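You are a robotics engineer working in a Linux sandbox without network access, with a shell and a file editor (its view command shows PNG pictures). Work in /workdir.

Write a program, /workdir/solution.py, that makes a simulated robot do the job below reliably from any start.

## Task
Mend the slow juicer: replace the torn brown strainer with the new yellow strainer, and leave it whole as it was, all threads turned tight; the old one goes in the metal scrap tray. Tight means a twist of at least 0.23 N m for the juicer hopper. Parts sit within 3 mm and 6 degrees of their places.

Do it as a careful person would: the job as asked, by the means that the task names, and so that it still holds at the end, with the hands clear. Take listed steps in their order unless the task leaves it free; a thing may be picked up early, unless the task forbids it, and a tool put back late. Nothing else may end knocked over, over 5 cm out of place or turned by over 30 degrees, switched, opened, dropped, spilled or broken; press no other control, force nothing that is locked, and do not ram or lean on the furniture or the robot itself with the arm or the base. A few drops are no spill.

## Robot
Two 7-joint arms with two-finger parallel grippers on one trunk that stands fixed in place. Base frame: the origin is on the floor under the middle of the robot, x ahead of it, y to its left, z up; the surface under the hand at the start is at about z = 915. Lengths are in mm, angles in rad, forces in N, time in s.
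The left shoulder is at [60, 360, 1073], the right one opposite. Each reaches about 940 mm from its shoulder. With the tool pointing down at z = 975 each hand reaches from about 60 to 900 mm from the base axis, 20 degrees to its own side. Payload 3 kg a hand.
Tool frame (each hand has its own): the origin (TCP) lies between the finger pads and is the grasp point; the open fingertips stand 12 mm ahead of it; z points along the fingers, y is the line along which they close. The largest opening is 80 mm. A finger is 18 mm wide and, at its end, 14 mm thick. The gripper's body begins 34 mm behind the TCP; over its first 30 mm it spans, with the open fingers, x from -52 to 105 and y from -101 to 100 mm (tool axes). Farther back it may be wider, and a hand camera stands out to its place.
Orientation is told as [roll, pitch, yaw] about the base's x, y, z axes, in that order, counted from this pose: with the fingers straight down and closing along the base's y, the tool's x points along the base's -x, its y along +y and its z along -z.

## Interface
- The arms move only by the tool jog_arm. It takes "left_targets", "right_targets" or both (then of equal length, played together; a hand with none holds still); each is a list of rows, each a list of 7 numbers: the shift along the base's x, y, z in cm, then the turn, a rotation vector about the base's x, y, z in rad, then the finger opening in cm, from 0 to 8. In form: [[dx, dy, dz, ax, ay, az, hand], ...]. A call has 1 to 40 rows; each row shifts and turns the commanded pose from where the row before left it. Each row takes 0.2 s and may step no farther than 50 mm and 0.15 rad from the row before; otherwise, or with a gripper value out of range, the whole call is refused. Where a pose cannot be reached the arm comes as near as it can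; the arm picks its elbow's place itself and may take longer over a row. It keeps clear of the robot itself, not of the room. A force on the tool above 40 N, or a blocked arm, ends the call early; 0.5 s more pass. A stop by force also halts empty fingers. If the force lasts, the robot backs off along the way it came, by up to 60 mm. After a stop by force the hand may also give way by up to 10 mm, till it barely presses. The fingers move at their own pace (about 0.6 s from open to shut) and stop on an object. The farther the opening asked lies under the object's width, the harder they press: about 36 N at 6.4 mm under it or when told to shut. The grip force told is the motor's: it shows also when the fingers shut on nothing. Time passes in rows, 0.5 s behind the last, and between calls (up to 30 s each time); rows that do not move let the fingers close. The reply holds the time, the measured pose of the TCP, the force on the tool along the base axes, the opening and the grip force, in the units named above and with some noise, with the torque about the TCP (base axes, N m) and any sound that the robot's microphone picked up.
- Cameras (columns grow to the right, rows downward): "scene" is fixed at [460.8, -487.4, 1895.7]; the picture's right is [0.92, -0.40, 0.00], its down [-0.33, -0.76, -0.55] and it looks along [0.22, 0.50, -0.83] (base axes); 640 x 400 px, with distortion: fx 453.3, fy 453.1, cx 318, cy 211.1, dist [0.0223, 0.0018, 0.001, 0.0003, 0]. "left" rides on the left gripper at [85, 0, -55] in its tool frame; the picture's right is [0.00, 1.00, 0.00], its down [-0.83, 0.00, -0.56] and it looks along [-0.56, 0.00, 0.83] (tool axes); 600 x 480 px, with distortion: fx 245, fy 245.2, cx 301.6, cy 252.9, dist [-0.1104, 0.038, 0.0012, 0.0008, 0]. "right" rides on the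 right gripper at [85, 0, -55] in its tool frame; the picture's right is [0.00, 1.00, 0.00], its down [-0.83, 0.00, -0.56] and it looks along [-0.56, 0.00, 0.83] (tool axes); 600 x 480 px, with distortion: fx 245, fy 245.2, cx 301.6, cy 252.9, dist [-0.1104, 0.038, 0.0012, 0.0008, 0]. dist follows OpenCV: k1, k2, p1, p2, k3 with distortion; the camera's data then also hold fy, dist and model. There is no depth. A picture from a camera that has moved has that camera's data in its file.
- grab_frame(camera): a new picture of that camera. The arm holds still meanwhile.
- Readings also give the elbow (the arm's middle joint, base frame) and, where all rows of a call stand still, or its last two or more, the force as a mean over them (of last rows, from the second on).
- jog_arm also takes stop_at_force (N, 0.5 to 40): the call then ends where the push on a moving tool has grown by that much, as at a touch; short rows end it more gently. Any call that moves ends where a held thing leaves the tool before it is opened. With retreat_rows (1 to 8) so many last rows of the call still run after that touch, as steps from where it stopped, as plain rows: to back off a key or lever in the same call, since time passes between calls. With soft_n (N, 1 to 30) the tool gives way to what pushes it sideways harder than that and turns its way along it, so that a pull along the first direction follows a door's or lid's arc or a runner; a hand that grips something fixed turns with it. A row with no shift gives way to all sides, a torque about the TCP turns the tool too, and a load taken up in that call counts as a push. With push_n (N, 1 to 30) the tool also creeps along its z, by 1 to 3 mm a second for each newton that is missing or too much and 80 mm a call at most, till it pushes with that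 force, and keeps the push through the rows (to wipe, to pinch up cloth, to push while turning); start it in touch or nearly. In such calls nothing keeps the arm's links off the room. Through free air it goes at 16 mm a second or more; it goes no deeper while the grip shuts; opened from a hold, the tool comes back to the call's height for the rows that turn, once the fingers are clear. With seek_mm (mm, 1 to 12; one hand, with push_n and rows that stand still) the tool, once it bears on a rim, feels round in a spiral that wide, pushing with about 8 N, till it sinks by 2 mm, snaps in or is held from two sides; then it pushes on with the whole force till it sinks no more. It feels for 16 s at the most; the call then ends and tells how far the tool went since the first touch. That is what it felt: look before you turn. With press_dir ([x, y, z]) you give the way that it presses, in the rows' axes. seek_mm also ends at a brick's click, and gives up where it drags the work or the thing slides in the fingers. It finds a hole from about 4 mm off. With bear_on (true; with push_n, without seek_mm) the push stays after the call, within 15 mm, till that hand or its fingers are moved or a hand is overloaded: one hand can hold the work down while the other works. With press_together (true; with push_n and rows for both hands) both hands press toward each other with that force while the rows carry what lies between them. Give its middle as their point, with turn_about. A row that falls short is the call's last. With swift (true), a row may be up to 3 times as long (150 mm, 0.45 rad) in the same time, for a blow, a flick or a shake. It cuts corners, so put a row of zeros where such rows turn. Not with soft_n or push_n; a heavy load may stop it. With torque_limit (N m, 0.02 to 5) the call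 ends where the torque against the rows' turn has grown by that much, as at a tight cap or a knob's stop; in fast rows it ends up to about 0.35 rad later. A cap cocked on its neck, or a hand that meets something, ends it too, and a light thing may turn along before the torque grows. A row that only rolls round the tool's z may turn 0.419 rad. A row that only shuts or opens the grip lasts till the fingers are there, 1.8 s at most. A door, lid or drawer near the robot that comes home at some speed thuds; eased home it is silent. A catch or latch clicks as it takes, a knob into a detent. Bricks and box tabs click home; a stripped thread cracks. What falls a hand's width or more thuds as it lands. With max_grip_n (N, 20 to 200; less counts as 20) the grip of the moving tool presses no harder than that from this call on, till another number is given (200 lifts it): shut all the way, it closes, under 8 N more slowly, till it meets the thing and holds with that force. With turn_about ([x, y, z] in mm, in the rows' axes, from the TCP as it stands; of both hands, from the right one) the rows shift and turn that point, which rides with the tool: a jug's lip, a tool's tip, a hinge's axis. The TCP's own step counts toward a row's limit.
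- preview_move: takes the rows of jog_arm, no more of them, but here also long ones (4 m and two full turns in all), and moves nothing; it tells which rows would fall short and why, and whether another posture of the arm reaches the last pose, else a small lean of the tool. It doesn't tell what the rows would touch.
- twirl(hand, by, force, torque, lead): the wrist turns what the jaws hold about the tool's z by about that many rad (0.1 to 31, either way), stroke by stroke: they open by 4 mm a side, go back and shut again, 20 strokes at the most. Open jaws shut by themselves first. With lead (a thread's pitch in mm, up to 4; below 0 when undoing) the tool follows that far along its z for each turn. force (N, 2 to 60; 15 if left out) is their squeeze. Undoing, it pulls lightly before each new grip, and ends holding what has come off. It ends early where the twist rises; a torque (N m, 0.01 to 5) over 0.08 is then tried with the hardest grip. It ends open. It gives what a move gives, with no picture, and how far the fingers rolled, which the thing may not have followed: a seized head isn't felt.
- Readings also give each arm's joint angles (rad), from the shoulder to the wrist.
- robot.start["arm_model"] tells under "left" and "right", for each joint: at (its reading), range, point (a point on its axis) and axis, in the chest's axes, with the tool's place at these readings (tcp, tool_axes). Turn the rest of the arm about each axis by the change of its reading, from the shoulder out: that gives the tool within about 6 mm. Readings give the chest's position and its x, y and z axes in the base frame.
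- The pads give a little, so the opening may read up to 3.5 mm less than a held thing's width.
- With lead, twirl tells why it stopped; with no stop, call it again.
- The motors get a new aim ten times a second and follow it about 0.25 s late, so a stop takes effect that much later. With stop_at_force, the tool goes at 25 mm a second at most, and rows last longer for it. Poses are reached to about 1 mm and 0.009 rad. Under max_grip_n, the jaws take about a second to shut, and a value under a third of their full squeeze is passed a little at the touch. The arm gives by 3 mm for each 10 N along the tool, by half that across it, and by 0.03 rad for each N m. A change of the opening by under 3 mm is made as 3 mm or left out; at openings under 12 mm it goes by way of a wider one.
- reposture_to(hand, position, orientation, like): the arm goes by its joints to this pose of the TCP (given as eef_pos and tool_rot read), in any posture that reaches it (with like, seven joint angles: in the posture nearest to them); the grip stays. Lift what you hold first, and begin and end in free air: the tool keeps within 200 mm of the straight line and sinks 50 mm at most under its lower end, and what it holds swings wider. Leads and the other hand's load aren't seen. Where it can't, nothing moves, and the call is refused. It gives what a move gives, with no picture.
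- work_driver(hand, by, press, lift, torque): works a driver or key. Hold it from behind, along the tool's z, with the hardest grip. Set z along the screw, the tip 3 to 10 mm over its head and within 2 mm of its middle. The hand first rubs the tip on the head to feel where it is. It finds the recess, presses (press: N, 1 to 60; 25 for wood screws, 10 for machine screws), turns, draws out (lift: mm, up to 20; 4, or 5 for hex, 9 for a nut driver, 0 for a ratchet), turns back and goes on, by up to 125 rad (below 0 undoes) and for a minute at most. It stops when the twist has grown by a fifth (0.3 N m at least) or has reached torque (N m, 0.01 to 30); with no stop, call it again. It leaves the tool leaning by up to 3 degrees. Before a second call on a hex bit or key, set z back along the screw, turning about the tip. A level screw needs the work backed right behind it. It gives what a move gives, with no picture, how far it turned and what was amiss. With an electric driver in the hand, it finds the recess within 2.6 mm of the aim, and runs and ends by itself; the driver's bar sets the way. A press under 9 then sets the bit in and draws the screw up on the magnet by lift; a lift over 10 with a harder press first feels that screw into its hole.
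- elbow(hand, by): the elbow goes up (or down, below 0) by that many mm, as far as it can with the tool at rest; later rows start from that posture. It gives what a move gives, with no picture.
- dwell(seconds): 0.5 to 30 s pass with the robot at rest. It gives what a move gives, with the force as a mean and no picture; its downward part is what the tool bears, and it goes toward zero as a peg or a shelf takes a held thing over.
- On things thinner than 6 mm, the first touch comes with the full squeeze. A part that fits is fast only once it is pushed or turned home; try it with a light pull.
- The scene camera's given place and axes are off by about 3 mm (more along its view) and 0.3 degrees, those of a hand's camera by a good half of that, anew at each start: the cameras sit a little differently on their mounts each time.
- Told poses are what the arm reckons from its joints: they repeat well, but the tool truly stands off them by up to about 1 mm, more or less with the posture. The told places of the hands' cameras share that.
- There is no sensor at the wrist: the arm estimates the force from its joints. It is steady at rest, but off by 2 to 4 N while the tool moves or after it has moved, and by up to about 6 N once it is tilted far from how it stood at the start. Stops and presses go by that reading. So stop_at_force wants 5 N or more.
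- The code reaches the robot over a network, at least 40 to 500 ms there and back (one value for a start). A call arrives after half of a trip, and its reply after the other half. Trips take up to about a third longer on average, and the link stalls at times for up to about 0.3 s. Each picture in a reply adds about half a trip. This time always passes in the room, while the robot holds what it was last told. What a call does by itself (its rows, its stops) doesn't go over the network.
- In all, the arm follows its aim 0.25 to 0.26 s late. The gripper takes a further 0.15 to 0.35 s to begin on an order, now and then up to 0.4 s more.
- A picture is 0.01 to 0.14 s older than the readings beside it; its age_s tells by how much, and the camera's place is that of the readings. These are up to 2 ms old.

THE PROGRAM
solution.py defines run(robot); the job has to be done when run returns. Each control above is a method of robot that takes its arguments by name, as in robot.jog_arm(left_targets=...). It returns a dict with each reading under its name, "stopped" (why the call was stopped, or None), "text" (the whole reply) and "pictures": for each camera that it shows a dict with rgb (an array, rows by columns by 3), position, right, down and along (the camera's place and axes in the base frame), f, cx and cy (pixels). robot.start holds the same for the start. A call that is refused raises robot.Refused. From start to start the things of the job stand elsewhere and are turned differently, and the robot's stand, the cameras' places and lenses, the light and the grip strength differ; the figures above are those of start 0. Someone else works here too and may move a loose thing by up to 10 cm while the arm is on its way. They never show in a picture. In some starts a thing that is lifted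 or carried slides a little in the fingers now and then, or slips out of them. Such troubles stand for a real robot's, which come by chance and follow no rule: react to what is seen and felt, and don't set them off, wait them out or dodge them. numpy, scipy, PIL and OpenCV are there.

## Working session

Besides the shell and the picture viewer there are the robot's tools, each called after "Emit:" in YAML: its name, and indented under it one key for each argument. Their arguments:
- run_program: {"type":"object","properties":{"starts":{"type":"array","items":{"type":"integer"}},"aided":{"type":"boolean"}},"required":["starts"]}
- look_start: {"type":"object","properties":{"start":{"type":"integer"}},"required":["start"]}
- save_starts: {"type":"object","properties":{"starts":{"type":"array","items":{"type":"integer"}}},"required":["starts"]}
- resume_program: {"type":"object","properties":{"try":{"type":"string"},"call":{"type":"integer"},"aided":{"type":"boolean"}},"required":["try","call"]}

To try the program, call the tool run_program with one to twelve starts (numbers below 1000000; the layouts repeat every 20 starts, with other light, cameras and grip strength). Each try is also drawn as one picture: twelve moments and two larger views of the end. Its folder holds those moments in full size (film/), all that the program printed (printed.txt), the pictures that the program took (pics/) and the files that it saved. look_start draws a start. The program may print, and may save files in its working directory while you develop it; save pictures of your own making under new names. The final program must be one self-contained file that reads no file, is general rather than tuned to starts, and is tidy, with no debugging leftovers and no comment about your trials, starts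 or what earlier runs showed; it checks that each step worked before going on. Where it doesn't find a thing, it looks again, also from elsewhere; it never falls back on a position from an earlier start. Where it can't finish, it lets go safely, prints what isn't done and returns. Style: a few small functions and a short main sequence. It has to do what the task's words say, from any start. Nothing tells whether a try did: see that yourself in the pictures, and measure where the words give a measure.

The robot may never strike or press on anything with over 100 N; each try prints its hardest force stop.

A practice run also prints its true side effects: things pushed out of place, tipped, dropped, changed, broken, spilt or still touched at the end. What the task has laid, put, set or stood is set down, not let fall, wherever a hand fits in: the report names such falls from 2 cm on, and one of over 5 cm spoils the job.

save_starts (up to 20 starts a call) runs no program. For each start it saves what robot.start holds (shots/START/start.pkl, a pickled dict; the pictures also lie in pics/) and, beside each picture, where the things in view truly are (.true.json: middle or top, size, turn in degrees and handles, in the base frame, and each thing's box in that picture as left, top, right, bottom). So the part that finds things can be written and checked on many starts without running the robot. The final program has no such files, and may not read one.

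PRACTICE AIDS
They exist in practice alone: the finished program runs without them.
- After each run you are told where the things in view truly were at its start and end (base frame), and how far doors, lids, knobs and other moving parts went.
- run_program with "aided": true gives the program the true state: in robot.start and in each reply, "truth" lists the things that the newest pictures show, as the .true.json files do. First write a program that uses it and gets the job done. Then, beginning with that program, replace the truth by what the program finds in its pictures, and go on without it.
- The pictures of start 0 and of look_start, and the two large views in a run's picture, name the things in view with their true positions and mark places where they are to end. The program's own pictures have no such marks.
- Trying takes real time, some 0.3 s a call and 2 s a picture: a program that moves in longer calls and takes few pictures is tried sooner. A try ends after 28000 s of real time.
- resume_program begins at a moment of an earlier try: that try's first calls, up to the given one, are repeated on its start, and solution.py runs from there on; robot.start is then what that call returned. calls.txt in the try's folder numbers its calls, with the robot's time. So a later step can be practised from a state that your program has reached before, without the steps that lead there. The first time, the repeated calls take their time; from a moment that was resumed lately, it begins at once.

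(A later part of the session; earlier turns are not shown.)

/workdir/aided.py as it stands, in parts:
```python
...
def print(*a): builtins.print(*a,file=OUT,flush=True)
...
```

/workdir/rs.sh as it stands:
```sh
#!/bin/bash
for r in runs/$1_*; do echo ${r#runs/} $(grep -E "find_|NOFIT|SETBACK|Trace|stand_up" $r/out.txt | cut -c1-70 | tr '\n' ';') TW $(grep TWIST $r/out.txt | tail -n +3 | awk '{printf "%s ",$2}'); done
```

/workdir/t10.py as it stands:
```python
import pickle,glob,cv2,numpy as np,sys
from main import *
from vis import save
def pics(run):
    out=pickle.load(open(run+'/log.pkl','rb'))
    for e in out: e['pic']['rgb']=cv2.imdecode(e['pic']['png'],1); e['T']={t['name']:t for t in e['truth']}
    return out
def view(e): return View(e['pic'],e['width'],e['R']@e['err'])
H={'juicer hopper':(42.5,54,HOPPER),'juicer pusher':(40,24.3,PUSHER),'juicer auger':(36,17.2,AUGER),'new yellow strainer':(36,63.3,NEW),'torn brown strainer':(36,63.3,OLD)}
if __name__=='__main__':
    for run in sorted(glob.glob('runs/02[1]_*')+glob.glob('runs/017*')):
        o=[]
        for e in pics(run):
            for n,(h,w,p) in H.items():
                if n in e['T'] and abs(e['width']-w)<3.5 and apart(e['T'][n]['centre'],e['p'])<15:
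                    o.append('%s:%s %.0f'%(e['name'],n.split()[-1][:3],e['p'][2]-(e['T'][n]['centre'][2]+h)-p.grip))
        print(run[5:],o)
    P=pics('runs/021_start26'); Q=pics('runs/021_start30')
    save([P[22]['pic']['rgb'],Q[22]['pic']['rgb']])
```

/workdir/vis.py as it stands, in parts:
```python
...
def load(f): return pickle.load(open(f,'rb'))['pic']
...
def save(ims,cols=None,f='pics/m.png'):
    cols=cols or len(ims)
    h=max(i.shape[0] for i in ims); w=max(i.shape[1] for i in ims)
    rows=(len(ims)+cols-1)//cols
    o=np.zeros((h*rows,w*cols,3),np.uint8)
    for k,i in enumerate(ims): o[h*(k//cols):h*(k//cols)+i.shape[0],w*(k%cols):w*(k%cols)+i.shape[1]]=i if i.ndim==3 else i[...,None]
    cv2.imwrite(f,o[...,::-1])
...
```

Emit:
run_program:
  starts: [26,53,60,61,64,66,67,68,70,71,75,77]
  aided: true

```text
start 26: the program ran to its end; ended at 408 s after 235 calls; force stops 0; side effects: none; picture: runs/022_start26/film.png
truly, at the start (base frame, mm): slow juicer middle [571.0, 69.0, 1017.0], turned -86.0 degrees; new yellow strainer middle [564.0, 298.0, 960.0], turned -22.0 degrees; juicer pusher middle [570.0, 70.0, 1180.0], turned -86.0 degrees; juicer hopper middle [570.0, 70.0, 1152.0], turned -86.0 degrees; torn brown strainer middle [570.0, 70.0, 1082.0], turned -86.0 degrees; scrap tray top [553.0, -182.0, 919.0], turned -113.0 degrees
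truly, at the end (base frame, mm): slow juicer middle [568.0, 69.0, 1017.0], turned -89.0 degrees; new yellow strainer middle [568.0, 70.0, 1082.0], turned -50.0 degrees; juicer pusher middle [567.0, 70.0, 1180.0], turned -89.0 degrees; juicer hopper middle [568.0, 70.0, 1152.0], turned -88.0 degrees; torn brown strainer middle [552.0, -180.0, 955.0], turned -106.0 degrees; scrap tray top [553.0, -182.0, 919.0], turned -113.0 degrees; small white board middle [566.0, 337.0, 919.0], turned -56.0 degrees; metal scrap tray middle [553.0, -182.0, 929.0], turned -113.0 degrees
truly, parts that move: salad spinner lid turns from 0 (shut) to 100 (open) degrees: -0 at the start, -0 to -0 on the way, -0 at the end; hand coffee mill grounds drawer slides from 0 (shut) to 75 (open) mm: 0 at the start, 0 to 0 on the way, 0 at the end; salad spinner basket turns from 0 (shut) to 90 (open) degrees: 0 at the start, 0 to 0 on the way, 0 at the end; salad spinner crank turns from 0 (shut) to 360 (open) degrees: -0 at the start, -0 to -0 on the way, -0 at the end
setback: the auger slipped out of the fingers

start 53: the program ran to its end; ended at 87 s after 47 calls; force stops 0; side effects: none; picture: runs/022_start53/film.png
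truly, at the start (base frame, mm): slow juicer middle [575.0, 84.0, 1017.0], turned -49.0 degrees; new yellow strainer middle [539.0, 371.0, 958.0], turned 137.0 degrees; juicer pusher middle [574.0, 85.0, 1180.0], turned -49.0 degrees; juicer hopper middle [574.0, 85.0, 1152.0], turned -49.0 degrees; torn brown strainer middle [574.0, 85.0, 1082.0], turned -49.0 degrees; scrap tray top [586.0, -237.0, 919.0], turned -65.0 degrees
truly, at the end (base frame, mm): slow juicer middle [575.0, 84.0, 1017.0], turned -49.0 degrees; new yellow strainer middle [539.0, 371.0, 958.0], turned 137.0 degrees; juicer pusher middle [729.0, 480.0, 941.0], turned 3.0 degrees; juicer hopper middle [574.0, 85.0, 1152.0], turned -49.0 degrees; torn brown strainer middle [574.0, 85.0, 1082.0], turned -49.0 degrees; scrap tray top [586.0, -237.0, 919.0], turned -65.0 degrees; metal scrap tray middle [586.0, -237.0, 929.0], turned -65.0 degrees; small white board middle [621.0, 332.0, 919.0], turned -101.0 degrees
truly, parts that move: salad spinner lid turns from 0 (shut) to 100 (open) degrees: -0 at the start, -0 to -0 on the way, -0 at the end; salad spinner basket turns from 0 (shut) to 90 (open) degrees: 0 at the start, 0 to 0 on the way, 0 at the end; hand coffee mill crank turns from 0 (shut) to 360 (open) degrees: 0 at the start, 0 to 0 on the way, 0 at the end; hand coffee mill grounds drawer slides from 0 (shut) to 75 (open) mm: 0 at the start, 0 to 0 on the way, 0 at the end; salad spinner crank turns from 0 (shut) to 360 (open) degrees: -0 at the start, -0 to -0 on the way, -0 at the end
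setback: the pusher slipped out of the fingers
setback: the pusher was not found
Stopped because the pusher was not found. Not done: take the pusher off; take the hopper off; take the auger off; put the torn strainer in the tray; fit the new strainer; fit the auger; fit the hopper; fit the pusher.

start 60: the program ran to its end; ended at 365 s after 219 calls; force stops 0; side effects: none; picture: runs/022_start60/film.png
truly, at the start (base frame, mm): slow juicer middle [605.0, 88.0, 1017.0], turned -73.0 degrees; new yellow strainer middle [564.0, 348.0, 960.0], turned -91.0 degrees; juicer pusher middle [605.0, 89.0, 1180.0], turned -73.0 degrees; juicer hopper middle [605.0, 89.0, 1152.0], turned -73.0 degrees; torn brown strainer middle [605.0, 89.0, 1082.0], turned -73.0 degrees; scrap tray top [569.0, -218.0, 919.0], turned -122.0 degrees; small white board middle [564.0, 348.0, 919.0], turned -91.0 degrees
truly, at the end (base frame, mm): slow juicer middle [608.0, 87.0, 1017.0], turned -78.0 degrees; new yellow strainer middle [608.0, 88.0, 1082.0], turned -125.0 degrees; juicer pusher middle [608.0, 90.0, 1180.0], turned -72.0 degrees; juicer hopper middle [608.0, 89.0, 1152.0], turned -77.0 degrees; torn brown strainer middle [567.0, -219.0, 955.0], turned -97.0 degrees; scrap tray top [569.0, -218.0, 919.0], turned -122.0 degrees; small white board middle [564.0, 348.0, 919.0], turned -91.0 degrees; metal scrap tray middle [569.0, -218.0, 929.0], turned -122.0 degrees
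truly, parts that move: hand coffee mill crank turns from 0 (shut) to 360 (open) degrees: 0 at the start, 0 to 0 on the way, 0 at the end; salad spinner lid turns from 0 (shut) to 100 (open) degrees: -0 at the start, -0 to -0 on the way, -0 at the end; hand coffee mill grounds drawer slides from 0 (shut) to 75 (open) mm: 0 at the start, 0 to 0 on the way, 0 at the end; salad spinner basket turns from 0 (shut) to 90 (open) degrees: 0 at the start, 0 to 0 on the way, 0 at the end; salad spinner crank turns from 0 (shut) to 360 (open) degrees: -0 at the start, -0 to -0 on the way, -0 at the end

start 61: the program ran to its end; ended at 430 s after 226 calls; force stops 0; side effects: none; picture: runs/022_start61/film.png
truly, at the start (base frame, mm): slow juicer middle [554.0, 112.0, 1017.0], turned -91.0 degrees; new yellow strainer middle [474.0, 363.0, 958.0], turned -16.0 degrees; juicer pusher middle [554.0, 113.0, 1180.0], turned -91.0 degrees; juicer hopper middle [554.0, 113.0, 1152.0], turned -91.0 degrees; torn brown strainer middle [554.0, 113.0, 1082.0], turned -91.0 degrees; scrap tray top [503.0, -164.0, 919.0], turned -97.0 degrees
truly, at the end (base frame, mm): slow juicer middle [554.0, 113.0, 1017.0], turned -96.0 degrees; new yellow strainer middle [553.0, 113.0, 1082.0], turned -47.0 degrees; juicer pusher middle [553.0, 115.0, 1180.0], turned -90.0 degrees; juicer hopper middle [554.0, 114.0, 1152.0], turned -95.0 degrees; torn brown strainer middle [500.0, -165.0, 955.0], turned -103.0 degrees; scrap tray top [503.0, -164.0, 919.0], turned -97.0 degrees; small white board middle [562.0, 382.0, 919.0], turned -94.0 degrees; metal scrap tray middle [503.0, -164.0, 929.0], turned -97.0 degrees
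truly, parts that move: hand coffee mill crank turns from 0 (shut) to 360 (open) degrees: 0 at the start, 0 to 0 on the way, 0 at the end; salad spinner lid turns from 0 (shut) to 100 (open) degrees: -0 at the start, -0 to -0 on the way, -0 at the end; hand coffee mill grounds drawer slides from 0 (shut) to 75 (open) mm: 0 at the start, 0 to 0 on the way, 0 at the end; salad spinner basket turns from 0 (shut) to 90 (open) degrees: 0 at the start, 0 to 0 on the way, 0 at the end; salad spinner crank turns from 0 (shut) to 360 (open) degrees: -0 at the start, -0 to -0 on the way, -0 at the end

start 64: the program ran to its end; ended at 382 s after 225 calls; force stops 0; side effects: none; picture: runs/022_start64/film.png
truly, at the start (base frame, mm): slow juicer middle [514.0, 123.0, 1017.0], turned -70.0 degrees; new yellow strainer middle [514.0, 419.0, 960.0], turned 93.0 degrees; juicer pusher middle [514.0, 125.0, 1180.0], turned -70.0 degrees; juicer hopper middle [514.0, 125.0, 1152.0], turned -70.0 degrees; torn brown strainer middle [514.0, 125.0, 1082.0], turned -70.0 degrees; scrap tray top [513.0, -166.0, 919.0], turned -100.0 degrees
truly, at the end (base frame, mm): slow juicer middle [514.0, 123.0, 1017.0], turned -73.0 degrees; new yellow strainer middle [515.0, 125.0, 1082.0], turned 55.0 degrees; juicer pusher middle [514.0, 125.0, 1180.0], turned -70.0 degrees; juicer hopper middle [514.0, 124.0, 1152.0], turned -73.0 degrees; torn brown strainer middle [517.0, -168.0, 955.0], turned -105.0 degrees; scrap tray top [513.0, -166.0, 919.0], turned -100.0 degrees; small white board middle [542.0, 362.0, 919.0], turned -93.0 degrees; metal scrap tray middle [513.0, -166.0, 929.0], turned -100.0 degrees
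truly, parts that move: salad spinner lid turns from 0 (shut) to 100 (open) degrees: -0 at the start, -0 to -0 on the way, -0 at the end; hand coffee mill grounds drawer slides from 0 (shut) to 75 (open) mm: 0 at the start, 0 to 0 on the way, 0 at the end; salad spinner basket turns from 0 (shut) to 90 (open) degrees: 0 at the start, 0 to 0 on the way, 0 at the end; salad spinner crank turns from 0 (shut) to 360 (open) degrees: -0 at the start, -0 to -0 on the way, -0 at the end

start 66: the program ran to its end; ended at 747 s after 453 calls; force stops 0; side effects: none; picture: runs/022_start66/film.png
truly, at the start (base frame, mm): slow juicer middle [571.0, 69.0, 1017.0], turned -86.0 degrees; new yellow strainer middle [564.0, 298.0, 960.0], turned -22.0 degrees; juicer pusher middle [570.0, 70.0, 1180.0], turned -86.0 degrees; juicer hopper middle [570.0, 70.0, 1152.0], turned -86.0 degrees; scrap tray top [553.0, -182.0, 919.0], turned -113.0 degrees; small white board middle [566.0, 337.0, 919.0], turned -56.0 degrees
truly, at the end (base frame, mm): slow juicer middle [578.0, 66.0, 1017.0], turned -108.0 degrees; new yellow strainer middle [579.0, 67.0, 1082.0], turned -66.0 degrees; juicer pusher middle [577.0, 68.0, 1180.0], turned -86.0 degrees; juicer hopper middle [579.0, 67.0, 1152.0], turned -105.0 degrees; torn brown strainer middle [552.0, -182.0, 955.0], turned -106.0 degrees; scrap tray top [553.0, -182.0, 919.0], turned -113.0 degrees; small white board middle [566.0, 337.0, 919.0], turned -56.0 degrees; metal scrap tray middle [553.0, -182.0, 929.0], turned -113.0 degrees
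truly, parts that move: hand coffee mill crank turns from 0 (shut) to 360 (open) degrees: 0 at the start, 0 to 0 on the way, 0 at the end; salad spinner lid turns from 0 (shut) to 100 (open) degrees: -0 at the start, -0 to -0 on the way, -0 at the end; salad spinner basket turns from 0 (shut) to 90 (open) degrees: 0 at the start, 0 to 0 on the way, 0 at the end; hand coffee mill grounds drawer slides from 0 (shut) to 75 (open) mm: 0 at the start, 0 to 0 on the way, 0 at the end; salad spinner crank turns from 0 (shut) to 360 (open) degrees: -0 at the start, -0 to -0 on the way, -0 at the end
setback: the hopper is not seated
setback: the hopper does not go into its seat
setback: the hopper is not seated
setback: the hopper is not seated

start 67: the program ran to its end; ended at 398 s after 245 calls; force stops 0; side effects: none; picture: runs/022_start67/film.png
truly, at the start (base frame, mm): slow juicer middle [656.0, 34.0, 1017.0], turned -157.0 degrees; new yellow strainer middle [658.0, 331.0, 960.0], turned 12.0 degrees; juicer pusher middle [657.0, 34.0, 1180.0], turned -157.0 degrees; juicer hopper middle [657.0, 34.0, 1152.0], turned -157.0 degrees; torn brown strainer middle [657.0, 34.0, 1082.0], turned -157.0 degrees; scrap tray top [568.0, -210.0, 919.0], turned -65.0 degrees
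truly, at the end (base frame, mm): slow juicer middle [654.0, 34.0, 1017.0], turned -161.0 degrees; new yellow strainer middle [655.0, 35.0, 1082.0], turned -18.0 degrees; juicer pusher middle [655.0, 35.0, 1180.0], turned -161.0 degrees; juicer hopper middle [656.0, 35.0, 1152.0], turned -160.0 degrees; torn brown strainer middle [569.0, -208.0, 955.0], turned 177.0 degrees; scrap tray top [568.0, -210.0, 919.0], turned -65.0 degrees; metal scrap tray middle [568.0, -210.0, 929.0], turned -65.0 degrees; small white board middle [621.0, 333.0, 919.0], turned -94.0 degrees
truly, parts that move: salad spinner lid turns from 0 (shut) to 100 (open) degrees: -0 at the start, -0 to -0 on the way, -0 at the end; hand coffee mill grounds drawer slides from 0 (shut) to 75 (open) mm: 0 at the start, 0 to 0 on the way, 0 at the end; salad spinner basket turns from 0 (shut) to 90 (open) degrees: 0 at the start, 0 to 0 on the way, 0 at the end; salad spinner crank turns from 0 (shut) to 360 (open) degrees: -0 at the start, -0 to -0 on the way, -0 at the end
setback: the hopper slipped out of the fingers
setback: the fingers missed the hopper

start 68: the program ran to its end; ended at 417 s after 216 calls; force stops 0; side effects: none; picture: runs/022_start68/film.png
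truly, at the start (base frame, mm): slow juicer middle [575.0, 50.0, 1017.0], turned -74.0 degrees; new yellow strainer middle [570.0, 296.0, 960.0], turned 123.0 degrees; juicer pusher middle [574.0, 51.0, 1180.0], turned -74.0 degrees; juicer hopper middle [574.0, 51.0, 1152.0], turned -74.0 degrees; torn brown strainer middle [574.0, 51.0, 1082.0], turned -74.0 degrees; scrap tray top [552.0, -236.0, 919.0], turned -80.0 degrees
truly, at the end (base frame, mm): slow juicer middle [576.0, 50.0, 1017.0], turned -77.0 degrees; new yellow strainer middle [576.0, 51.0, 1082.0], turned 96.0 degrees; juicer pusher middle [574.0, 51.0, 1180.0], turned -75.0 degrees; juicer hopper middle [575.0, 51.0, 1152.0], turned -77.0 degrees; torn brown strainer middle [552.0, -236.0, 955.0], turned -99.0 degrees; scrap tray top [552.0, -236.0, 919.0], turned -80.0 degrees; metal scrap tray middle [552.0, -236.0, 929.0], turned -80.0 degrees; small white board middle [634.0, 304.0, 919.0], turned -82.0 degrees
truly, parts that move: hand coffee mill crank turns from 0 (shut) to 360 (open) degrees: 0 at the start, 0 to 0 on the way, 0 at the end; salad spinner lid turns from 0 (shut) to 100 (open) degrees: -0 at the start, -0 to -0 on the way, -0 at the end; salad spinner basket turns from 0 (shut) to 90 (open) degrees: 0 at the start, 0 to 0 on the way, 0 at the end; hand coffee mill grounds drawer slides from 0 (shut) to 75 (open) mm: 0 at the start, 0 to 0 on the way, 0 at the end; salad spinner crank turns from 0 (shut) to 360 (open) degrees: -0 at the start, -0 to -0 on the way, -0 at the end

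start 70: the program ran to its end; ended at 350 s after 210 calls; force stops 0; side effects: none; picture: runs/022_start70/film.png
truly, at the start (base frame, mm): slow juicer middle [616.0, 63.0, 1017.0], turned -95.0 degrees; new yellow strainer middle [633.0, 348.0, 960.0], turned 28.0 degrees; juicer pusher middle [616.0, 65.0, 1180.0], turned -95.0 degrees; juicer hopper middle [616.0, 65.0, 1152.0], turned -95.0 degrees; torn brown strainer middle [616.0, 65.0, 1082.0], turned -95.0 degrees; scrap tray top [541.0, -207.0, 919.0], turned -88.0 degrees
truly, at the end (base frame, mm): slow juicer middle [620.0, 64.0, 1017.0], turned -100.0 degrees; new yellow strainer middle [621.0, 65.0, 1082.0], turned 6.0 degrees; juicer pusher middle [620.0, 66.0, 1180.0], turned -95.0 degrees; juicer hopper middle [620.0, 66.0, 1152.0], turned -99.0 degrees; torn brown strainer middle [540.0, -210.0, 955.0], turned -115.0 degrees; scrap tray top [541.0, -207.0, 919.0], turned -88.0 degrees; metal scrap tray middle [541.0, -207.0, 929.0], turned -88.0 degrees; small white board middle [609.0, 325.0, 919.0], turned -83.0 degrees
truly, parts that move: salad spinner lid turns from 0 (shut) to 100 (open) degrees: -0 at the start, -0 to -0 on the way, -0 at the end; hand coffee mill grounds drawer slides from 0 (shut) to 75 (open) mm: 0 at the start, 0 to 0 on the way, 0 at the end; salad spinner basket turns from 0 (shut) to 90 (open) degrees: 0 at the start, 0 to 0 on the way, 0 at the end; salad spinner crank turns from 0 (shut) to 360 (open) degrees: -0 at the start, -0 to -0 on the way, -0 at the end

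start 71: the program ran to its end; ended at 369 s after 214 calls; force stops 0; side effects: none; picture: runs/022_start71/film.png
truly, at the start (base frame, mm): slow juicer middle [558.0, 74.0, 1017.0], turned -89.0 degrees; new yellow strainer middle [552.0, 346.0, 960.0], turned 43.0 degrees; juicer pusher middle [558.0, 75.0, 1180.0], turned -89.0 degrees; juicer hopper middle [558.0, 75.0, 1152.0], turned -89.0 degrees; torn brown strainer middle [558.0, 75.0, 1082.0], turned -89.0 degrees; scrap tray top [593.0, -181.0, 919.0], turned -100.0 degrees; small white board middle [568.0, 295.0, 919.0], turned -77.0 degrees
truly, at the end (base frame, mm): slow juicer middle [562.0, 72.0, 1017.0], turned -96.0 degrees; new yellow strainer middle [562.0, 74.0, 1082.0], turned 20.0 degrees; juicer pusher middle [561.0, 73.0, 1180.0], turned -89.0 degrees; juicer hopper middle [562.0, 74.0, 1152.0], turned -95.0 degrees; torn brown strainer middle [589.0, -182.0, 955.0], turned -112.0 degrees; scrap tray top [593.0, -181.0, 919.0], turned -100.0 degrees; small white board middle [568.0, 295.0, 919.0], turned -77.0 degrees; metal scrap tray middle [593.0, -181.0, 929.0], turned -100.0 degrees
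truly, parts that move: hand coffee mill crank turns from 0 (shut) to 360 (open) degrees: 0 at the start, 0 to 0 on the way, 0 at the end; salad spinner lid turns from 0 (shut) to 100 (open) degrees: -0 at the start, -0 to -0 on the way, -0 at the end; hand coffee mill grounds drawer slides from 0 (shut) to 75 (open) mm: 0 at the start, 0 to 0 on the way, 0 at the end; salad spinner basket turns from 0 (shut) to 90 (open) degrees: 0 at the start, 0 to 0 on the way, 0 at the end; salad spinner crank turns from 0 (shut) to 360 (open) degrees: -0 at the start, -0 to -0 on the way, -0 at the end

start 75: the program ran to its end; ended at 408 s after 222 calls; force stops 0; side effects: none; picture: runs/022_start75/film.png
truly, at the start (base frame, mm): slow juicer middle [596.0, 59.0, 1017.0], turned -68.0 degrees; new yellow strainer middle [571.0, 365.0, 960.0], turned 73.0 degrees; juicer pusher middle [596.0, 60.0, 1180.0], turned -68.0 degrees; juicer hopper middle [596.0, 60.0, 1152.0], turned -68.0 degrees; torn brown strainer middle [596.0, 60.0, 1082.0], turned -68.0 degrees; scrap tray top [562.0, -226.0, 919.0], turned -111.0 degrees
truly, at the end (base frame, mm): slow juicer middle [596.0, 60.0, 1017.0], turned -69.0 degrees; new yellow strainer middle [595.0, 61.0, 1082.0], turned 44.0 degrees; juicer pusher middle [595.0, 61.0, 1180.0], turned -68.0 degrees; juicer hopper middle [596.0, 61.0, 1152.0], turned -68.0 degrees; torn brown strainer middle [562.0, -228.0, 955.0], turned -91.0 degrees; scrap tray top [562.0, -226.0, 919.0], turned -111.0 degrees; metal scrap tray middle [562.0, -226.0, 929.0], turned -111.0 degrees; small white board middle [605.0, 318.0, 919.0], turned -62.0 degrees
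truly, parts that move: salad spinner lid turns from 0 (shut) to 100 (open) degrees: -0 at the start, -0 to -0 on the way, -0 at the end; hand coffee mill grounds drawer slides from 0 (shut) to 75 (open) mm: 0 at the start, 0 to 0 on the way, 0 at the end; salad spinner basket turns from 0 (shut) to 90 (open) degrees: 0 at the start, 0 to 0 on the way, 0 at the end; salad spinner crank turns from 0 (shut) to 360 (open) degrees: -0 at the start, -0 to -0 on the way, -0 at the end

start 77: the program ran to its end; ended at 412 s after 219 calls; force stops 0; side effects: none; picture: runs/022_start77/film.png
truly, at the start (base frame, mm): slow juicer middle [577.0, 60.0, 1017.0], turned -126.0 degrees; new yellow strainer middle [584.0, 374.0, 960.0], turned -96.0 degrees; juicer pusher middle [578.0, 61.0, 1180.0], turned -126.0 degrees; juicer hopper middle [578.0, 61.0, 1152.0], turned -126.0 degrees; torn brown strainer middle [578.0, 61.0, 1082.0], turned -126.0 degrees; scrap tray top [585.0, -227.0, 919.0], turned -78.0 degrees
truly, at the end (base frame, mm): slow juicer middle [580.0, 59.0, 1017.0], turned -130.0 degrees; new yellow strainer middle [581.0, 59.0, 1082.0], turned -114.0 degrees; juicer pusher middle [581.0, 61.0, 1180.0], turned -126.0 degrees; juicer hopper middle [581.0, 60.0, 1152.0], turned -129.0 degrees; torn brown strainer middle [582.0, -227.0, 955.0], turned -150.0 degrees; scrap tray top [585.0, -227.0, 919.0], turned -78.0 degrees; metal scrap tray middle [585.0, -227.0, 929.0], turned -78.0 degrees; small white board middle [613.0, 309.0, 919.0], turned -90.0 degrees
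truly, parts that move: hand coffee mill crank turns from 0 (shut) to 360 (open) degrees: 0 at the start, 0 to 0 on the way, 0 at the end; salad spinner lid turns from 0 (shut) to 100 (open) degrees: -0 at the start, -0 to -0 on the way, -0 at the end; hand coffee mill grounds drawer slides from 0 (shut) to 75 (open) mm: 0 at the start, 0 to 0 on the way, 0 at the end; salad spinner basket turns from 0 (shut) to 90 (open) degrees: 0 at the start, 0 to 0 on the way, 0 at the end; salad spinner crank turns from 0 (shut) to 360 (open) degrees: -0 at the start, -0 to -0 on the way, -0 at the end
```

```bash
cd /workdir; ./rs.sh 022
```

```text
022_start26 SETBACK insert the auger slipped out of the fingers;> find_again left auger; TW 0.39 0.43 0.71
022_start53 SETBACK set_down the pusher slipped out of the fingers;> find_again left pusher; NOFIT PLUG 0.36 [622.1 478.9 995.2] [ 0. -0.] err [-106.9 -1.1 1; NOFIT PLUG 0.35 [605.2 473.1 995.1] [ 0. -0.] err [-123.8 -6.9 1; NOFIT PLUG 0.27 [715.9 523.4 995. ] [ 0. -0.] err [-13.1 43.4 14. ; NOFIT PLUG 0.27 [722.8 459.9 995. ] [0. 0.] err [ -6.2 -20.1 14. ];SETBACK find_again the pusher was not found; TW
022_start60 TW 0.20 0.73 0.45
022_start61 TW 0.33 0.68 0.75
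022_start64 TW 0.50 0.99 0.96
022_start66 SETBACK install the hopper is not seated;SETBACK insert the hopper does not go into its seat;> find_juicer_again left;SETBACK install the hopper is not seated;SETBACK install the hopper is not seated; NOFIT PLUG 0.15 [755.5 469.6 995.2] [ 0. -0.] err [25.5 -4.4 0.2];> find_again left pusher; TW 0.30 0.71 0.18 -0.17 -0.02 0.30 0.33 0.57 -0.21 -0.05 0.44 0.70 0.68 -0.17 0.06 0.72 0.87 1.01
022_start67 SETBACK insert the hopper slipped out of the fingers;> find_again left hopper;SETBACK pick the fingers missed the hopper; TW 0.23 0.73 0.67
022_start68 TW 0.33 0.57 0.48
022_start70 TW 0.28 0.54 0.26 0.59
022_start71 TW 0.28 0.28 0.56
022_start75 NOFIT SCREW no guesses;> find_again left auger; TW 0.12 0.56 0.51
022_start77 TW 0.22 0.43 0.48
```

```bash
cd /workdir; f(){ cut -c1-140 | sed 's/STOP in row/STOP/; s/(left hand): the force.*//; s/ F=/ F/; s/  */ /g'; }; echo ==66; awk '/> pick left hopper/{n++} n>=2' runs/022_start66/out.txt | sed -n '/> insert/,$p' | f | head -36; echo ...; grep -E "FIT|^>|SETB" runs/022_start66/out.txt | awk '/> pick left hopper/{n++} n>=3' | f | head -60; grep -E "FIT" runs/022_start66/out.txt | sed -n '14,24p'
```

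```text
==66
> insert left
 197 l7 t=349.0 p=[796.9, 357.9, 1126.2] r=[-0.003, -0.004, -0.005] F[0.4, 1.5, -1.9] Tz=0.03 w=53.8 
 198 l20 t=353.8 p=[570.1, 67.5, 1233.6] r=[0.002, -0.004, -0.524] F[1.3, 2.6, -1.4] Tz=-0.03 w=53.8 
 199 l14 t=357.3 p=[571.8, 68.7, 1231.8] r=[-0.004, -0.002, 1.08] F[1.2, 2.6, -2.1] Tz=-0.04 w=53.8 
 200 l1 t=358.2 p=[571.9, 68.6, 1232.2] r=[-0.004, -0.002, 1.087] F[0.9, 2.6, -2.4] Tz=-0.05 w=53.8 
 PIC 35
 FIT FUNNEL 0.75 [ 571. 70.2 1250.2] [-0.1 -0. ] err [-2. 0.2 0.7]
 202 l8 t=361.1 p=[572.2, 68.8, 1195.5] r=[-0.003, -0.002, 1.078] F[0.4, 1.8, -0.7] Tz=0.11 w=53.8 
 203 l1 t=362.1 p=[571.4, 66.8, 1195.2] r=[-0.003, -0.002, 1.087] F[1.2, 2.7, -1.4] Tz=0.04 w=53.8 
 204 l1 t=363.0 p=[571.8, 67.7, 1194.7] r=[-0.003, -0.002, 1.087] F[1.1, 2.1, -1.5] Tz=0.05 w=53.8 
 205 l9 t=364.8 p=[571.5, 67.8, 1186.8] r=[0.002, -0.007, 1.087] F[-1.2, 1.4, -0.3] Tz=-0.02 w=53.8 STOP 6 
 206 l1 t=365.7 p=[571.7, 67.7, 1187.6] r=[-0.007, 0.0, 1.089] F[-1.1, 0.3, -1.3] Tz=-0.06 w=53.8 
 PIC 36
 FIT FUNNEL 0.76 [ 570.7 69.1 1205.8] [-0.3 0.2] err [-1.1 -0.1 0.3]
 208 l9 t=368.9 p=[572.2, 68.0, 1230.6] r=[-0.009, 0.001, 1.087] F[-0.3, 2.3, -3.7] Tz=-0.18 w=53.8 
 209 l1 t=369.8 p=[572.1, 68.0, 1230.6] r=[-0.009, 0.001, 1.087] F[-0.3, 2.2, -3.6] Tz=-0.18 w=53.8 
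 PIC 37
 FIT FUNNEL 0.75 [ 571.4 69.2 1248.8] [-0.3 0.2] err [-1.4 0.1 0.3]
 211 l8 t=372.7 p=[570.7, 67.6, 1195.2] r=[0.002, -0.005, 1.082] F[-0.5, 0.3, -1.6] Tz=-0.04 w=53.8 
 212 l1 t=373.6 p=[572.1, 67.8, 1195.2] r=[0.0, 0.005, 1.082] F[-0.7, 0.3, -0.9] Tz=-0.08 w=53.8 
 213 l9 t=375.9 p=[569.9, 69.1, 1179.5] r=[-0.006, 0.0, 1.084] F[-3.3, 3.3, -0.9] Tz=0.09 w=53.8 STOP 8 
> tighten left
 214 l15 t=379.7 p=[571.7, 70.9, 1178.0] r=[0.003, 0.004, -0.51] F[-4.9, 8.3, 10.3] Tz=0.3 w=53.8 
 TWIST 0.30 -89.0
 215 l2 t=380.8 p=[572.1, 71.2, 1177.9] r=[0.002, 0.002, -0.553] F[-3.3, 8.3, 10.7] Tz=0.71 w=53.8 
 TWIST 0.71 -89.0
 216 l2 t=381.9 p=[574.7, 70.8, 1177.7] r=[-0.005, -0.003, -0.628] F[5.7, 5.5, 11.0] Tz=0.18 w=53.8 
 TWIST 0.18 -94.0
 217 l2 t=383.9 p=[575.1, 70.8, 1177.7] r=[-0.005, -0.003, -0.63] F[-0.2, 1.6, 0.0] Tz=0.09 w=79.8 
 218 l4 t=385.4 p=[567.6, 66.5, 1232.3] r=[-0.009, 0.006, -0.639] F[-0.7, 1.7, -2.0] Tz=0.05 w=79.8 
 219 l1 t=386.3 p=[555.3, 74.1, 1231.9] r=[0.002, 0.0, -0.518] F[0.9, 0.8, 0.0] Tz=-0.04 w=79.8 
 220 l1 t=387.2 p=[555.1, 73.9, 1232.4] r=[0.003, 0.0, -0.52] F[0.6, 1.7, -0.1] Tz=-0.08 w=79.8 
 PIC 38
 FIT FUNNEL 0.76 [ 575.1 70.1 1194.9] [-0.1 0.2] err [-0.8 0. 0.4]
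SETBACK install the hopper is not seated
> recover left hopper
...
> pick left hopper
 FIT FUNNEL 0.77 [ 575.1 70.6 1195. ] [-0.1 0.2] err [-0.8 0.4 0.5]
 FIT FUNNEL 0.76 [ 574.1 71.7 1213. ] [ 0.2 -0. ] err [-1.1 0.7 0.5]
> install left
> insert left
 FIT FUNNEL 0.77 [ 570.7 68.8 1249.5] [-0.1 -0.2] err [-1.2 -0. 0. ]
 FIT FUNNEL 0.75 [ 570.8 68.3 1205. ] [-1.1 -1.2] err [-1.4 0.2 0.5]
 FIT FUNNEL 0.74 [ 570.3 68. 1249.8] [-1. -1.3] err [-1.9 -0. 0.3]
 FIT FUNNEL 0.76 [ 570.3 68.2 1204.8] [-0.4 -0.2] err [-1.4 0.3 0.3]
 FIT FUNNEL 0.75 [ 570.7 68.6 1249.6] [-0.4 -0.2] err [-1. 0.7 0.1]
 FIT FUNNEL 0.74 [ 572.6 69.2 1204. ] [-0.5 -0.6] err [-1. 0.6 0.5]
 FIT FUNNEL 0.75 [ 572.9 69.3 1250.4] [-0.5 -0.6] err [-0.8 0.8 -0.1]
 FIT FUNNEL 0.75 [ 569.2 69. 1204.6] [-0.4 -0.1] err [-1.5 0.1 0.1]
 FIT FUNNEL 0.74 [ 569. 69. 1250.] [-0.3 -0.1] err [-1.8 0.1 -0.5]
 FIT FUNNEL 0.76 [ 570.1 70.9 1205.5] [-0.1 -0.3] err [-1.8 0.1 -0. ]
 FIT FUNNEL 0.75 [ 570.4 71.1 1249.1] [ 0.1 -0.1] err [-1.6 0.2 0.6]
 FIT FUNNEL 0.76 [ 571. 66.4 1205.4] [-0.2 -0.5] err [-0.8 0.8 -0.1]
SETBACK insert the hopper does not go into its seat
> recover left hopper
> set_down left [798. 358. 915.]
> find_juicer_again left
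 FIT BASKET 0.94 [ 575.3 69.9 1117.7] [-0.1 0.4] err [-0.6 0.6 -0.3]
> pick left hopper
 FIT FUNNEL 0.82 [ 797.7 357.7 1000. ] [-0.1 0.1] err [-1.2 0.6 0.5]
 FIT FUNNEL 0.77 [ 797.4 358.1 1019.8] [-0.1 0.1] err [-1.5 1.1 0.3]
> install left
> insert left
 FIT FUNNEL 0.74 [ 575.3 70.4 1250.4] [-0.3 -0.1] err [-1.5 0.5 -0.1]
> tighten left
 FIT FUNNEL 0.76 [ 579.2 68.2 1195.1] [-0.1 0.2] err [-0.8 1. 0.6]
SETBACK install the hopper is not seated
> recover left hopper
> pick left hopper
 FIT FUNNEL 0.77 [ 579. 67.9 1195.2] [-0.1 0.2] err [-0.9 0.8 0.7]
 FIT FUNNEL 0.75 [ 577.9 69.3 1213.5] [-0.1 -0.1] err [-1.1 0.3 0. ]
> install left
> insert left
 FIT FUNNEL 0.74 [ 574.8 69.8 1250.2] [0. 0.] err [-1.2 0.7 0.7]
 FIT FUNNEL 0.76 [ 575.5 69.8 1204.8] [-0.2 -0. ] err [-1.3 0.8 0.3]
 FIT FUNNEL 0.75 [ 575.5 69.5 1249.7] [-0.1 0. ] err [-1.4 0.5 0.2]
 FIT FUNNEL 0.76 [ 574.9 69.2 1205.1] [-0.2 -0.1] err [-0.9 0.3 0.6]
 FIT FUNNEL 0.75 [ 574.9 69.8 1249.8] [-0. -0.2] err [-1.1 -0.1 0.3]
> tighten left
 FIT FUNNEL 0.77 [ 578.9 68. 1195.2] [-0.1 0.2] err [-1.1 0.9 0.7]
SETBACK install the hopper is not seated
> recover left hopper
> pick left hopper
 FIT FUNNEL 0.76 [ 578.8 68.2 1195.1] [-0.1 0.2] err [-1.2 1.1 0.6]
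 FIT FUNNEL 0.73 [ 577.4 69.6 1213.1] [ 0.1 -0. ] err [-1.7 0.7 0.6]
> install left
> insert left
 FIT FUNNEL 0.74 [ 574.1 71.3 1248.5] [-0. 0.2] err [-1.8 0.2 0. ]
 FIT FUNNEL 0.75 [ 575.6 69.2 1204.9] [-0.2 -0. ] err [-1.2 0.2 0.4]
 FIT FUNNEL 0.75 [ 575.7 69.7 1249.2] [-0. -0.1] err [-1.3 0.7 -0.3]
 FIT FUNNEL 0.76 [ 575. 69.5 1205.1] [-0.2 -0.2] err [-1.8 0.7 0.6]
 FIT FUNNEL 0.76 [ 575.1 69.8 1249.6] [-0.1 -0.2] err [-0.9 0.9 0.1]
> tighten left
 FIT FUNNEL 0.78 [ 577.5 68.3 1195.1] [-0.1 0.2] err [-1.5 1.1 0.6]
> pick left pusher
 NOFIT PLUG 0.15 [755.5 469.6 995.2] [ 0. -0.] err [25.5 -4.4 0.2]
  FIT BASKET 0.66 [ 570.9   69.1 1118.3] [-0.1  0.1] err [ 0.9 -1.9  0.3]
  FIT BASKET 0.74 [ 571.3   68.2 1133.1] [-0.1  0.1] err [ 0.4 -1.9  0.1]
  FIT BASKET 0.77 [ 554.6 -186.8 1115.1] [ 0.2 -0.1] err [ 0.4 -1.7  0.1]
  FIT BASKET 0.85 [ 552.4 -183.9  989.8] [-0.8  1.8] err [ 0.9 -3.  -1.2]
  FIT BASKET 0.89 [562.7 298.5 995.9] [ 0.2 -0. ] err [-1.4  0.5 -0.1]
  FIT BASKET 0.84 [ 562.1  298.4 1014.8] [-0.1 -0.8] err [-0.8  0.8 -0.2]
  FIT BASKET 0.86 [ 571.1   69.  1210.7] [-0.1 -0.1] err [-0.8  1.  -0.3]
  FIT BASKET 0.80 [ 569.8   71.  1118. ] [0.2 0. ] err [-1.3  1.   0. ]
  FIT SCREW 0.53 [785.8 218.8 987. ] [-0. -0.] err [-2.2  1.8  0. ]
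  FIT SCREW 0.50 [ 568.3   71.7 1128. ] [-0. -0.] err [-1.7  1.7  0. ]
  FIT FUNNEL 0.82 [ 797.   357.2 1000. ] [-0.1  0. ] err [-1.9  0.2  0.5]
```

```bash
cd /workdir; f(){ cut -c1-140 | sed 's/STOP in row/STOP/; s/(left hand): the force.*//; s/ F=/ F/; s/  */ /g'; }; echo ==53; grep -B9 -A3 "SETBACK set_d" runs/022_start53/out.txt | f; echo ==26;  grep -B7 -A9 "SETBACK" runs/022_start26/out.txt | f; echo ==67; grep -B6 -A26 "SETBACK insert" runs/022_start67/out.txt | f
```

```text
==53
 26 l7 t=50.7 p=[576.0, 85.2, 1214.8] r=[0.002, -0.003, -0.494] F[0.3, 1.1, 0.7] Tz=0.18 w=50.1 
 27 l2 t=52.5 p=[576.0, 85.2, 1214.7] r=[0.002, -0.003, -0.494] F[-0.3, 0.8, 0.7] Tz=0.13 w=24.4 
 28 l13 t=55.8 p=[575.7, 85.4, 1274.0] r=[0.002, -0.003, -0.494] F[-1.1, 0.2, -5.0] Tz=0.07 w=24.4 
 29 l1 t=56.8 p=[575.8, 85.5, 1274.0] r=[0.002, -0.003, -0.494] F[-1.1, 0.1, -4.9] Tz=0.08 w=24.4 
 PIC 7
 FIT PLUG 0.60 [ 576.6 86.2 1278.8] [ 0.3 -0.3] err [ 2.4 0.4 -1.1]
> set_down left [778. 522. 915.]
 31 l2 t=58.5 p=[575.9, 85.6, 1295.3] r=[0.002, -0.003, -0.494] F[0.1, 0.4, -4.2] Tz=0.1 w=24.4 
 32 l28 t=63.9 p=[748.2, 455.1, 1122.0] r=[-0.004, -0.005, 0.12] F[0.3, 0.8, -2.4] Tz=0.04 w=0.0 STOP 24 (left hand): the held thin
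SETBACK set_down the pusher slipped out of the fingers
> recover left pusher
 33 l2 t=65.5 p=[748.5, 455.2, 1122.0] r=[-0.004, -0.005, 0.12] F[0.3, 0.0, -2.7] Tz=0.12 w=50.1 
 34 l1 t=66.4 p=[748.5, 455.2, 1122.0] r=[-0.004, -0.005, 0.12] F[0.3, 0.0, -2.7] Tz=0.12 w=50.1 
==26
 150 l2 t=272.9 p=[789.9, 242.4, 980.6] r=[-0.006, -0.005, -0.162] F[-1.3, 0.5, 0.1] Tz=0.12 w=17.3 
 151 l5 t=274.6 p=[790.0, 242.7, 1000.3] r=[-0.006, -0.005, -0.162] F[-1.2, 0.3, -2.4] Tz=-0.08 w=15.9 
 152 l1 t=275.4 p=[789.9, 242.7, 1000.0] r=[-0.006, -0.005, -0.162] F[-1.1, 0.5, -2.0] Tz=-0.09 w=15.9 
 PIC 24
> install left
> insert left
 154 l6 t=277.4 p=[790.1, 242.0, 1075.7] r=[-0.006, -0.005, -0.162] F[-0.5, 1.0, -0.3] Tz=-0.12 w=0.0 STOP 5 (left hand): the held 
SETBACK insert the auger slipped out of the fingers
> recover left auger
 155 l2 t=278.9 p=[790.1, 241.9, 1075.9] r=[-0.006, -0.005, -0.162] F[-0.7, 1.0, 0.0] Tz=-0.12 w=44.8 
 156 l1 t=279.8 p=[790.1, 241.9, 1076.0] r=[-0.006, -0.005, -0.162] F[-0.5, 1.1, -0.1] Tz=-0.12 w=44.8 
> find_again left auger
 157 l4 t=281.3 p=[790.0, 242.0, 1136.0] r=[0.004, -0.003, -0.162] F[0.6, 0.5, 0.1] Tz=-0.09 w=44.8 
 158 l1 t=282.2 p=[789.9, 242.2, 1136.7] r=[0.004, -0.003, -0.162] F[0.8, 0.4, -0.2] Tz=-0.16 w=44.8 
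 PIC 25
 FIT SCREW 0.55 [785.8 243.5 987. ] [0. 0.] err [-0.2 -0.5 -0. ]
> pick left auger
==67
 171 l1 t=284.1 p=[826.5, 206.5, 1002.2] r=[-0.005, -0.202, -0.197] F[-1.1, -0.9, -0.6] Tz=-0.07 w=54.0 
 PIC 28
 FIT FUNNEL 0.74 [ 826.1 207.7 1020.6] [0.2 0.3] err [-0. 0.5 0.1]
> install left
> insert left
 173 l8 t=286.2 p=[826.1, 206.3, 1085.4] r=[-0.005, -0.206, -0.199] F[-0.2, -0.1, 1.2] Tz=-0.03 w=0.0 STOP 5 (left hand): the held 
SETBACK insert the hopper slipped out of the fingers
> recover left hopper
 174 l2 t=288.0 p=[826.1, 206.3, 1085.3] r=[-0.005, -0.206, -0.199] F[-0.6, 0.3, 1.1] Tz=0.03 w=80.0 
 175 l1 t=288.8 p=[826.1, 206.3, 1085.3] r=[-0.005, -0.206, -0.199] F[-0.6, 0.4, 1.1] Tz=0.03 w=80.0 
> find_again left hopper
 176 l4 t=290.1 p=[825.9, 206.8, 1150.3] r=[0.002, -0.201, -0.201] F[-0.6, -1.4, 1.0] Tz=-0.09 w=80.0 
 177 l1 t=290.9 p=[825.9, 206.7, 1150.3] r=[0.002, -0.203, -0.201] F[-0.8, -1.5, 1.1] Tz=-0.04 w=80.0 
 PIC 29
 FIT FUNNEL 0.81 [826.1 190.4 999.3] [0.1 0.2] err [ 0.1 0.2 -0.2]
> pick left hopper
 179 l2 t=295.8 p=[826.0, 206.7, 1150.3] r=[0.002, -0.203, -0.201] F[-0.8, -1.5, 1.1] Tz=-0.04 w=80.0 
 180 l19 t=300.3 p=[837.7, 200.8, 1043.4] r=[0.204, 0.143, -2.372] F[-0.5, 1.0, 1.3] Tz=-0.05 w=80.0 
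 181 l1 t=301.1 p=[837.6, 200.5, 1043.7] r=[0.206, 0.141, -2.371] F[-0.5, 1.3, 1.5] Tz=-0.11 w=80.0 
 PIC 30
 FIT FUNNEL 0.77 [826.5 190.9 999.9] [ 0.3 -0.1] err [0.3 0.9 0.4]
 183 l2 t=302.4 p=[826.8, 191.3, 1022.2] r=[0.208, 0.143, -2.379] F[-0.3, -0.1, 1.3] Tz=-0.05 w=80.0 
 184 l10 t=305.0 p=[826.6, 190.8, 982.8] r=[0.206, 0.143, -2.379] F[-0.7, 0.4, 1.2] Tz=0.11 w=80.0 
 185 l2 t=306.9 p=[826.4, 190.8, 984.5] r=[0.195, 0.146, -2.38] F[0.9, 0.9, 3.5] Tz=-0.06 w=57.5 
SETBACK pick the fingers missed the hopper
> recover left hopper
 186 l2 t=308.2 p=[826.5, 191.2, 982.9] r=[0.205, 0.143, -2.379] F[-0.5, 0.8, 0.7] Tz=-0.06 w=79.5 
 187 l4 t=309.6 p=[826.2, 190.8, 1044.3] r=[0.205, 0.141, -2.381] F[-0.5, -0.9, 0.7] Tz=-0.07 w=79.5 
> pick left hopper
 188 l2 t=310.6 p=[826.2, 191.1, 1044.0] r=[0.205, 0.143, -2.381] F[-0.6, -1.0, 1.0] Tz=0.0 w=79.5 
 189 l19 t=315.0 p=[813.0, 194.6, 1044.4] r=[-0.006, -0.248, -0.211] F[-1.5, 0.7, 1.1] Tz=0.04 w=79.5 
 190 l1 t=315.7 p=[813.3, 194.5, 1044.1] r=[-0.004, -0.248, -0.215] F[-1.5, 1.1, 0.8] Tz=0.04 w=79.5 
 PIC 31
```

```bash
cd /workdir; python - <<'E'
from t10 import *
P=pics('runs/022_start53')
save([P[8]['pic']['rgb'],P[10]['pic']['rgb']])
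print(P[8]['T']['juicer pusher'])
import pickle
st=pickle.load(open('shots/0/start.pkl','rb'))
print([j['range'] for j in st['arm_model']['left']['joints']] if 'joints' in st['arm_model']['left'] else st['arm_model']['left'])
E
```

```text
{'name': 'juicer pusher', 'centre': [729.0, 480.0, 941.0], 'size': [56.0, 56.0, 80.0], 'yaw': 3.0, 'tilt': 84, 'foot_top_z': [900.0, 983.0]}
{'at': [-0.04084, -0.09599, -0.02042, 1.44269, 0.0, 1.79717, -0.0651], 'range': [[-2.86234, 2.86234], [-1.72788, 1.72788], [-2.86234, 2.86234], [0.10472, 3.03687], [-2.86234, 2.86234], [-0.57596, 3.12414], [-3.64774, 2.07694]], 'point': [[60.0, 360.0, 0.0], [60.0, 360.0, 0.0], [29.7, 358.8, 314.5], [111.7, 363.8, 322.5], [467.1, 385.9, 488.2], [467.1, 385.9, 488.2], [554.7, 391.0, 381.0]], 'axis': [[0.0, 0.0, -1.0], [-0.0408, 0.9992, 0.0], [0.0958, 0.0039, -0.9954], [-0.0611, 0.9981, -0.002], [-0.9732, -0.06, -0.2222], [-0.0611, 0.9981, -0.002], [0.0022, 0.0021, 1.0]], 'slides': [False, False, False, False, False, False, False], 'tcp': [554.5, 390.8, 281.0], 'tool_axes': [[-1.0, 0.0039, 0.0022], [0.0039, 1.0, -0.0021], [-0.0022, -0.0021, -1.0]]}
```

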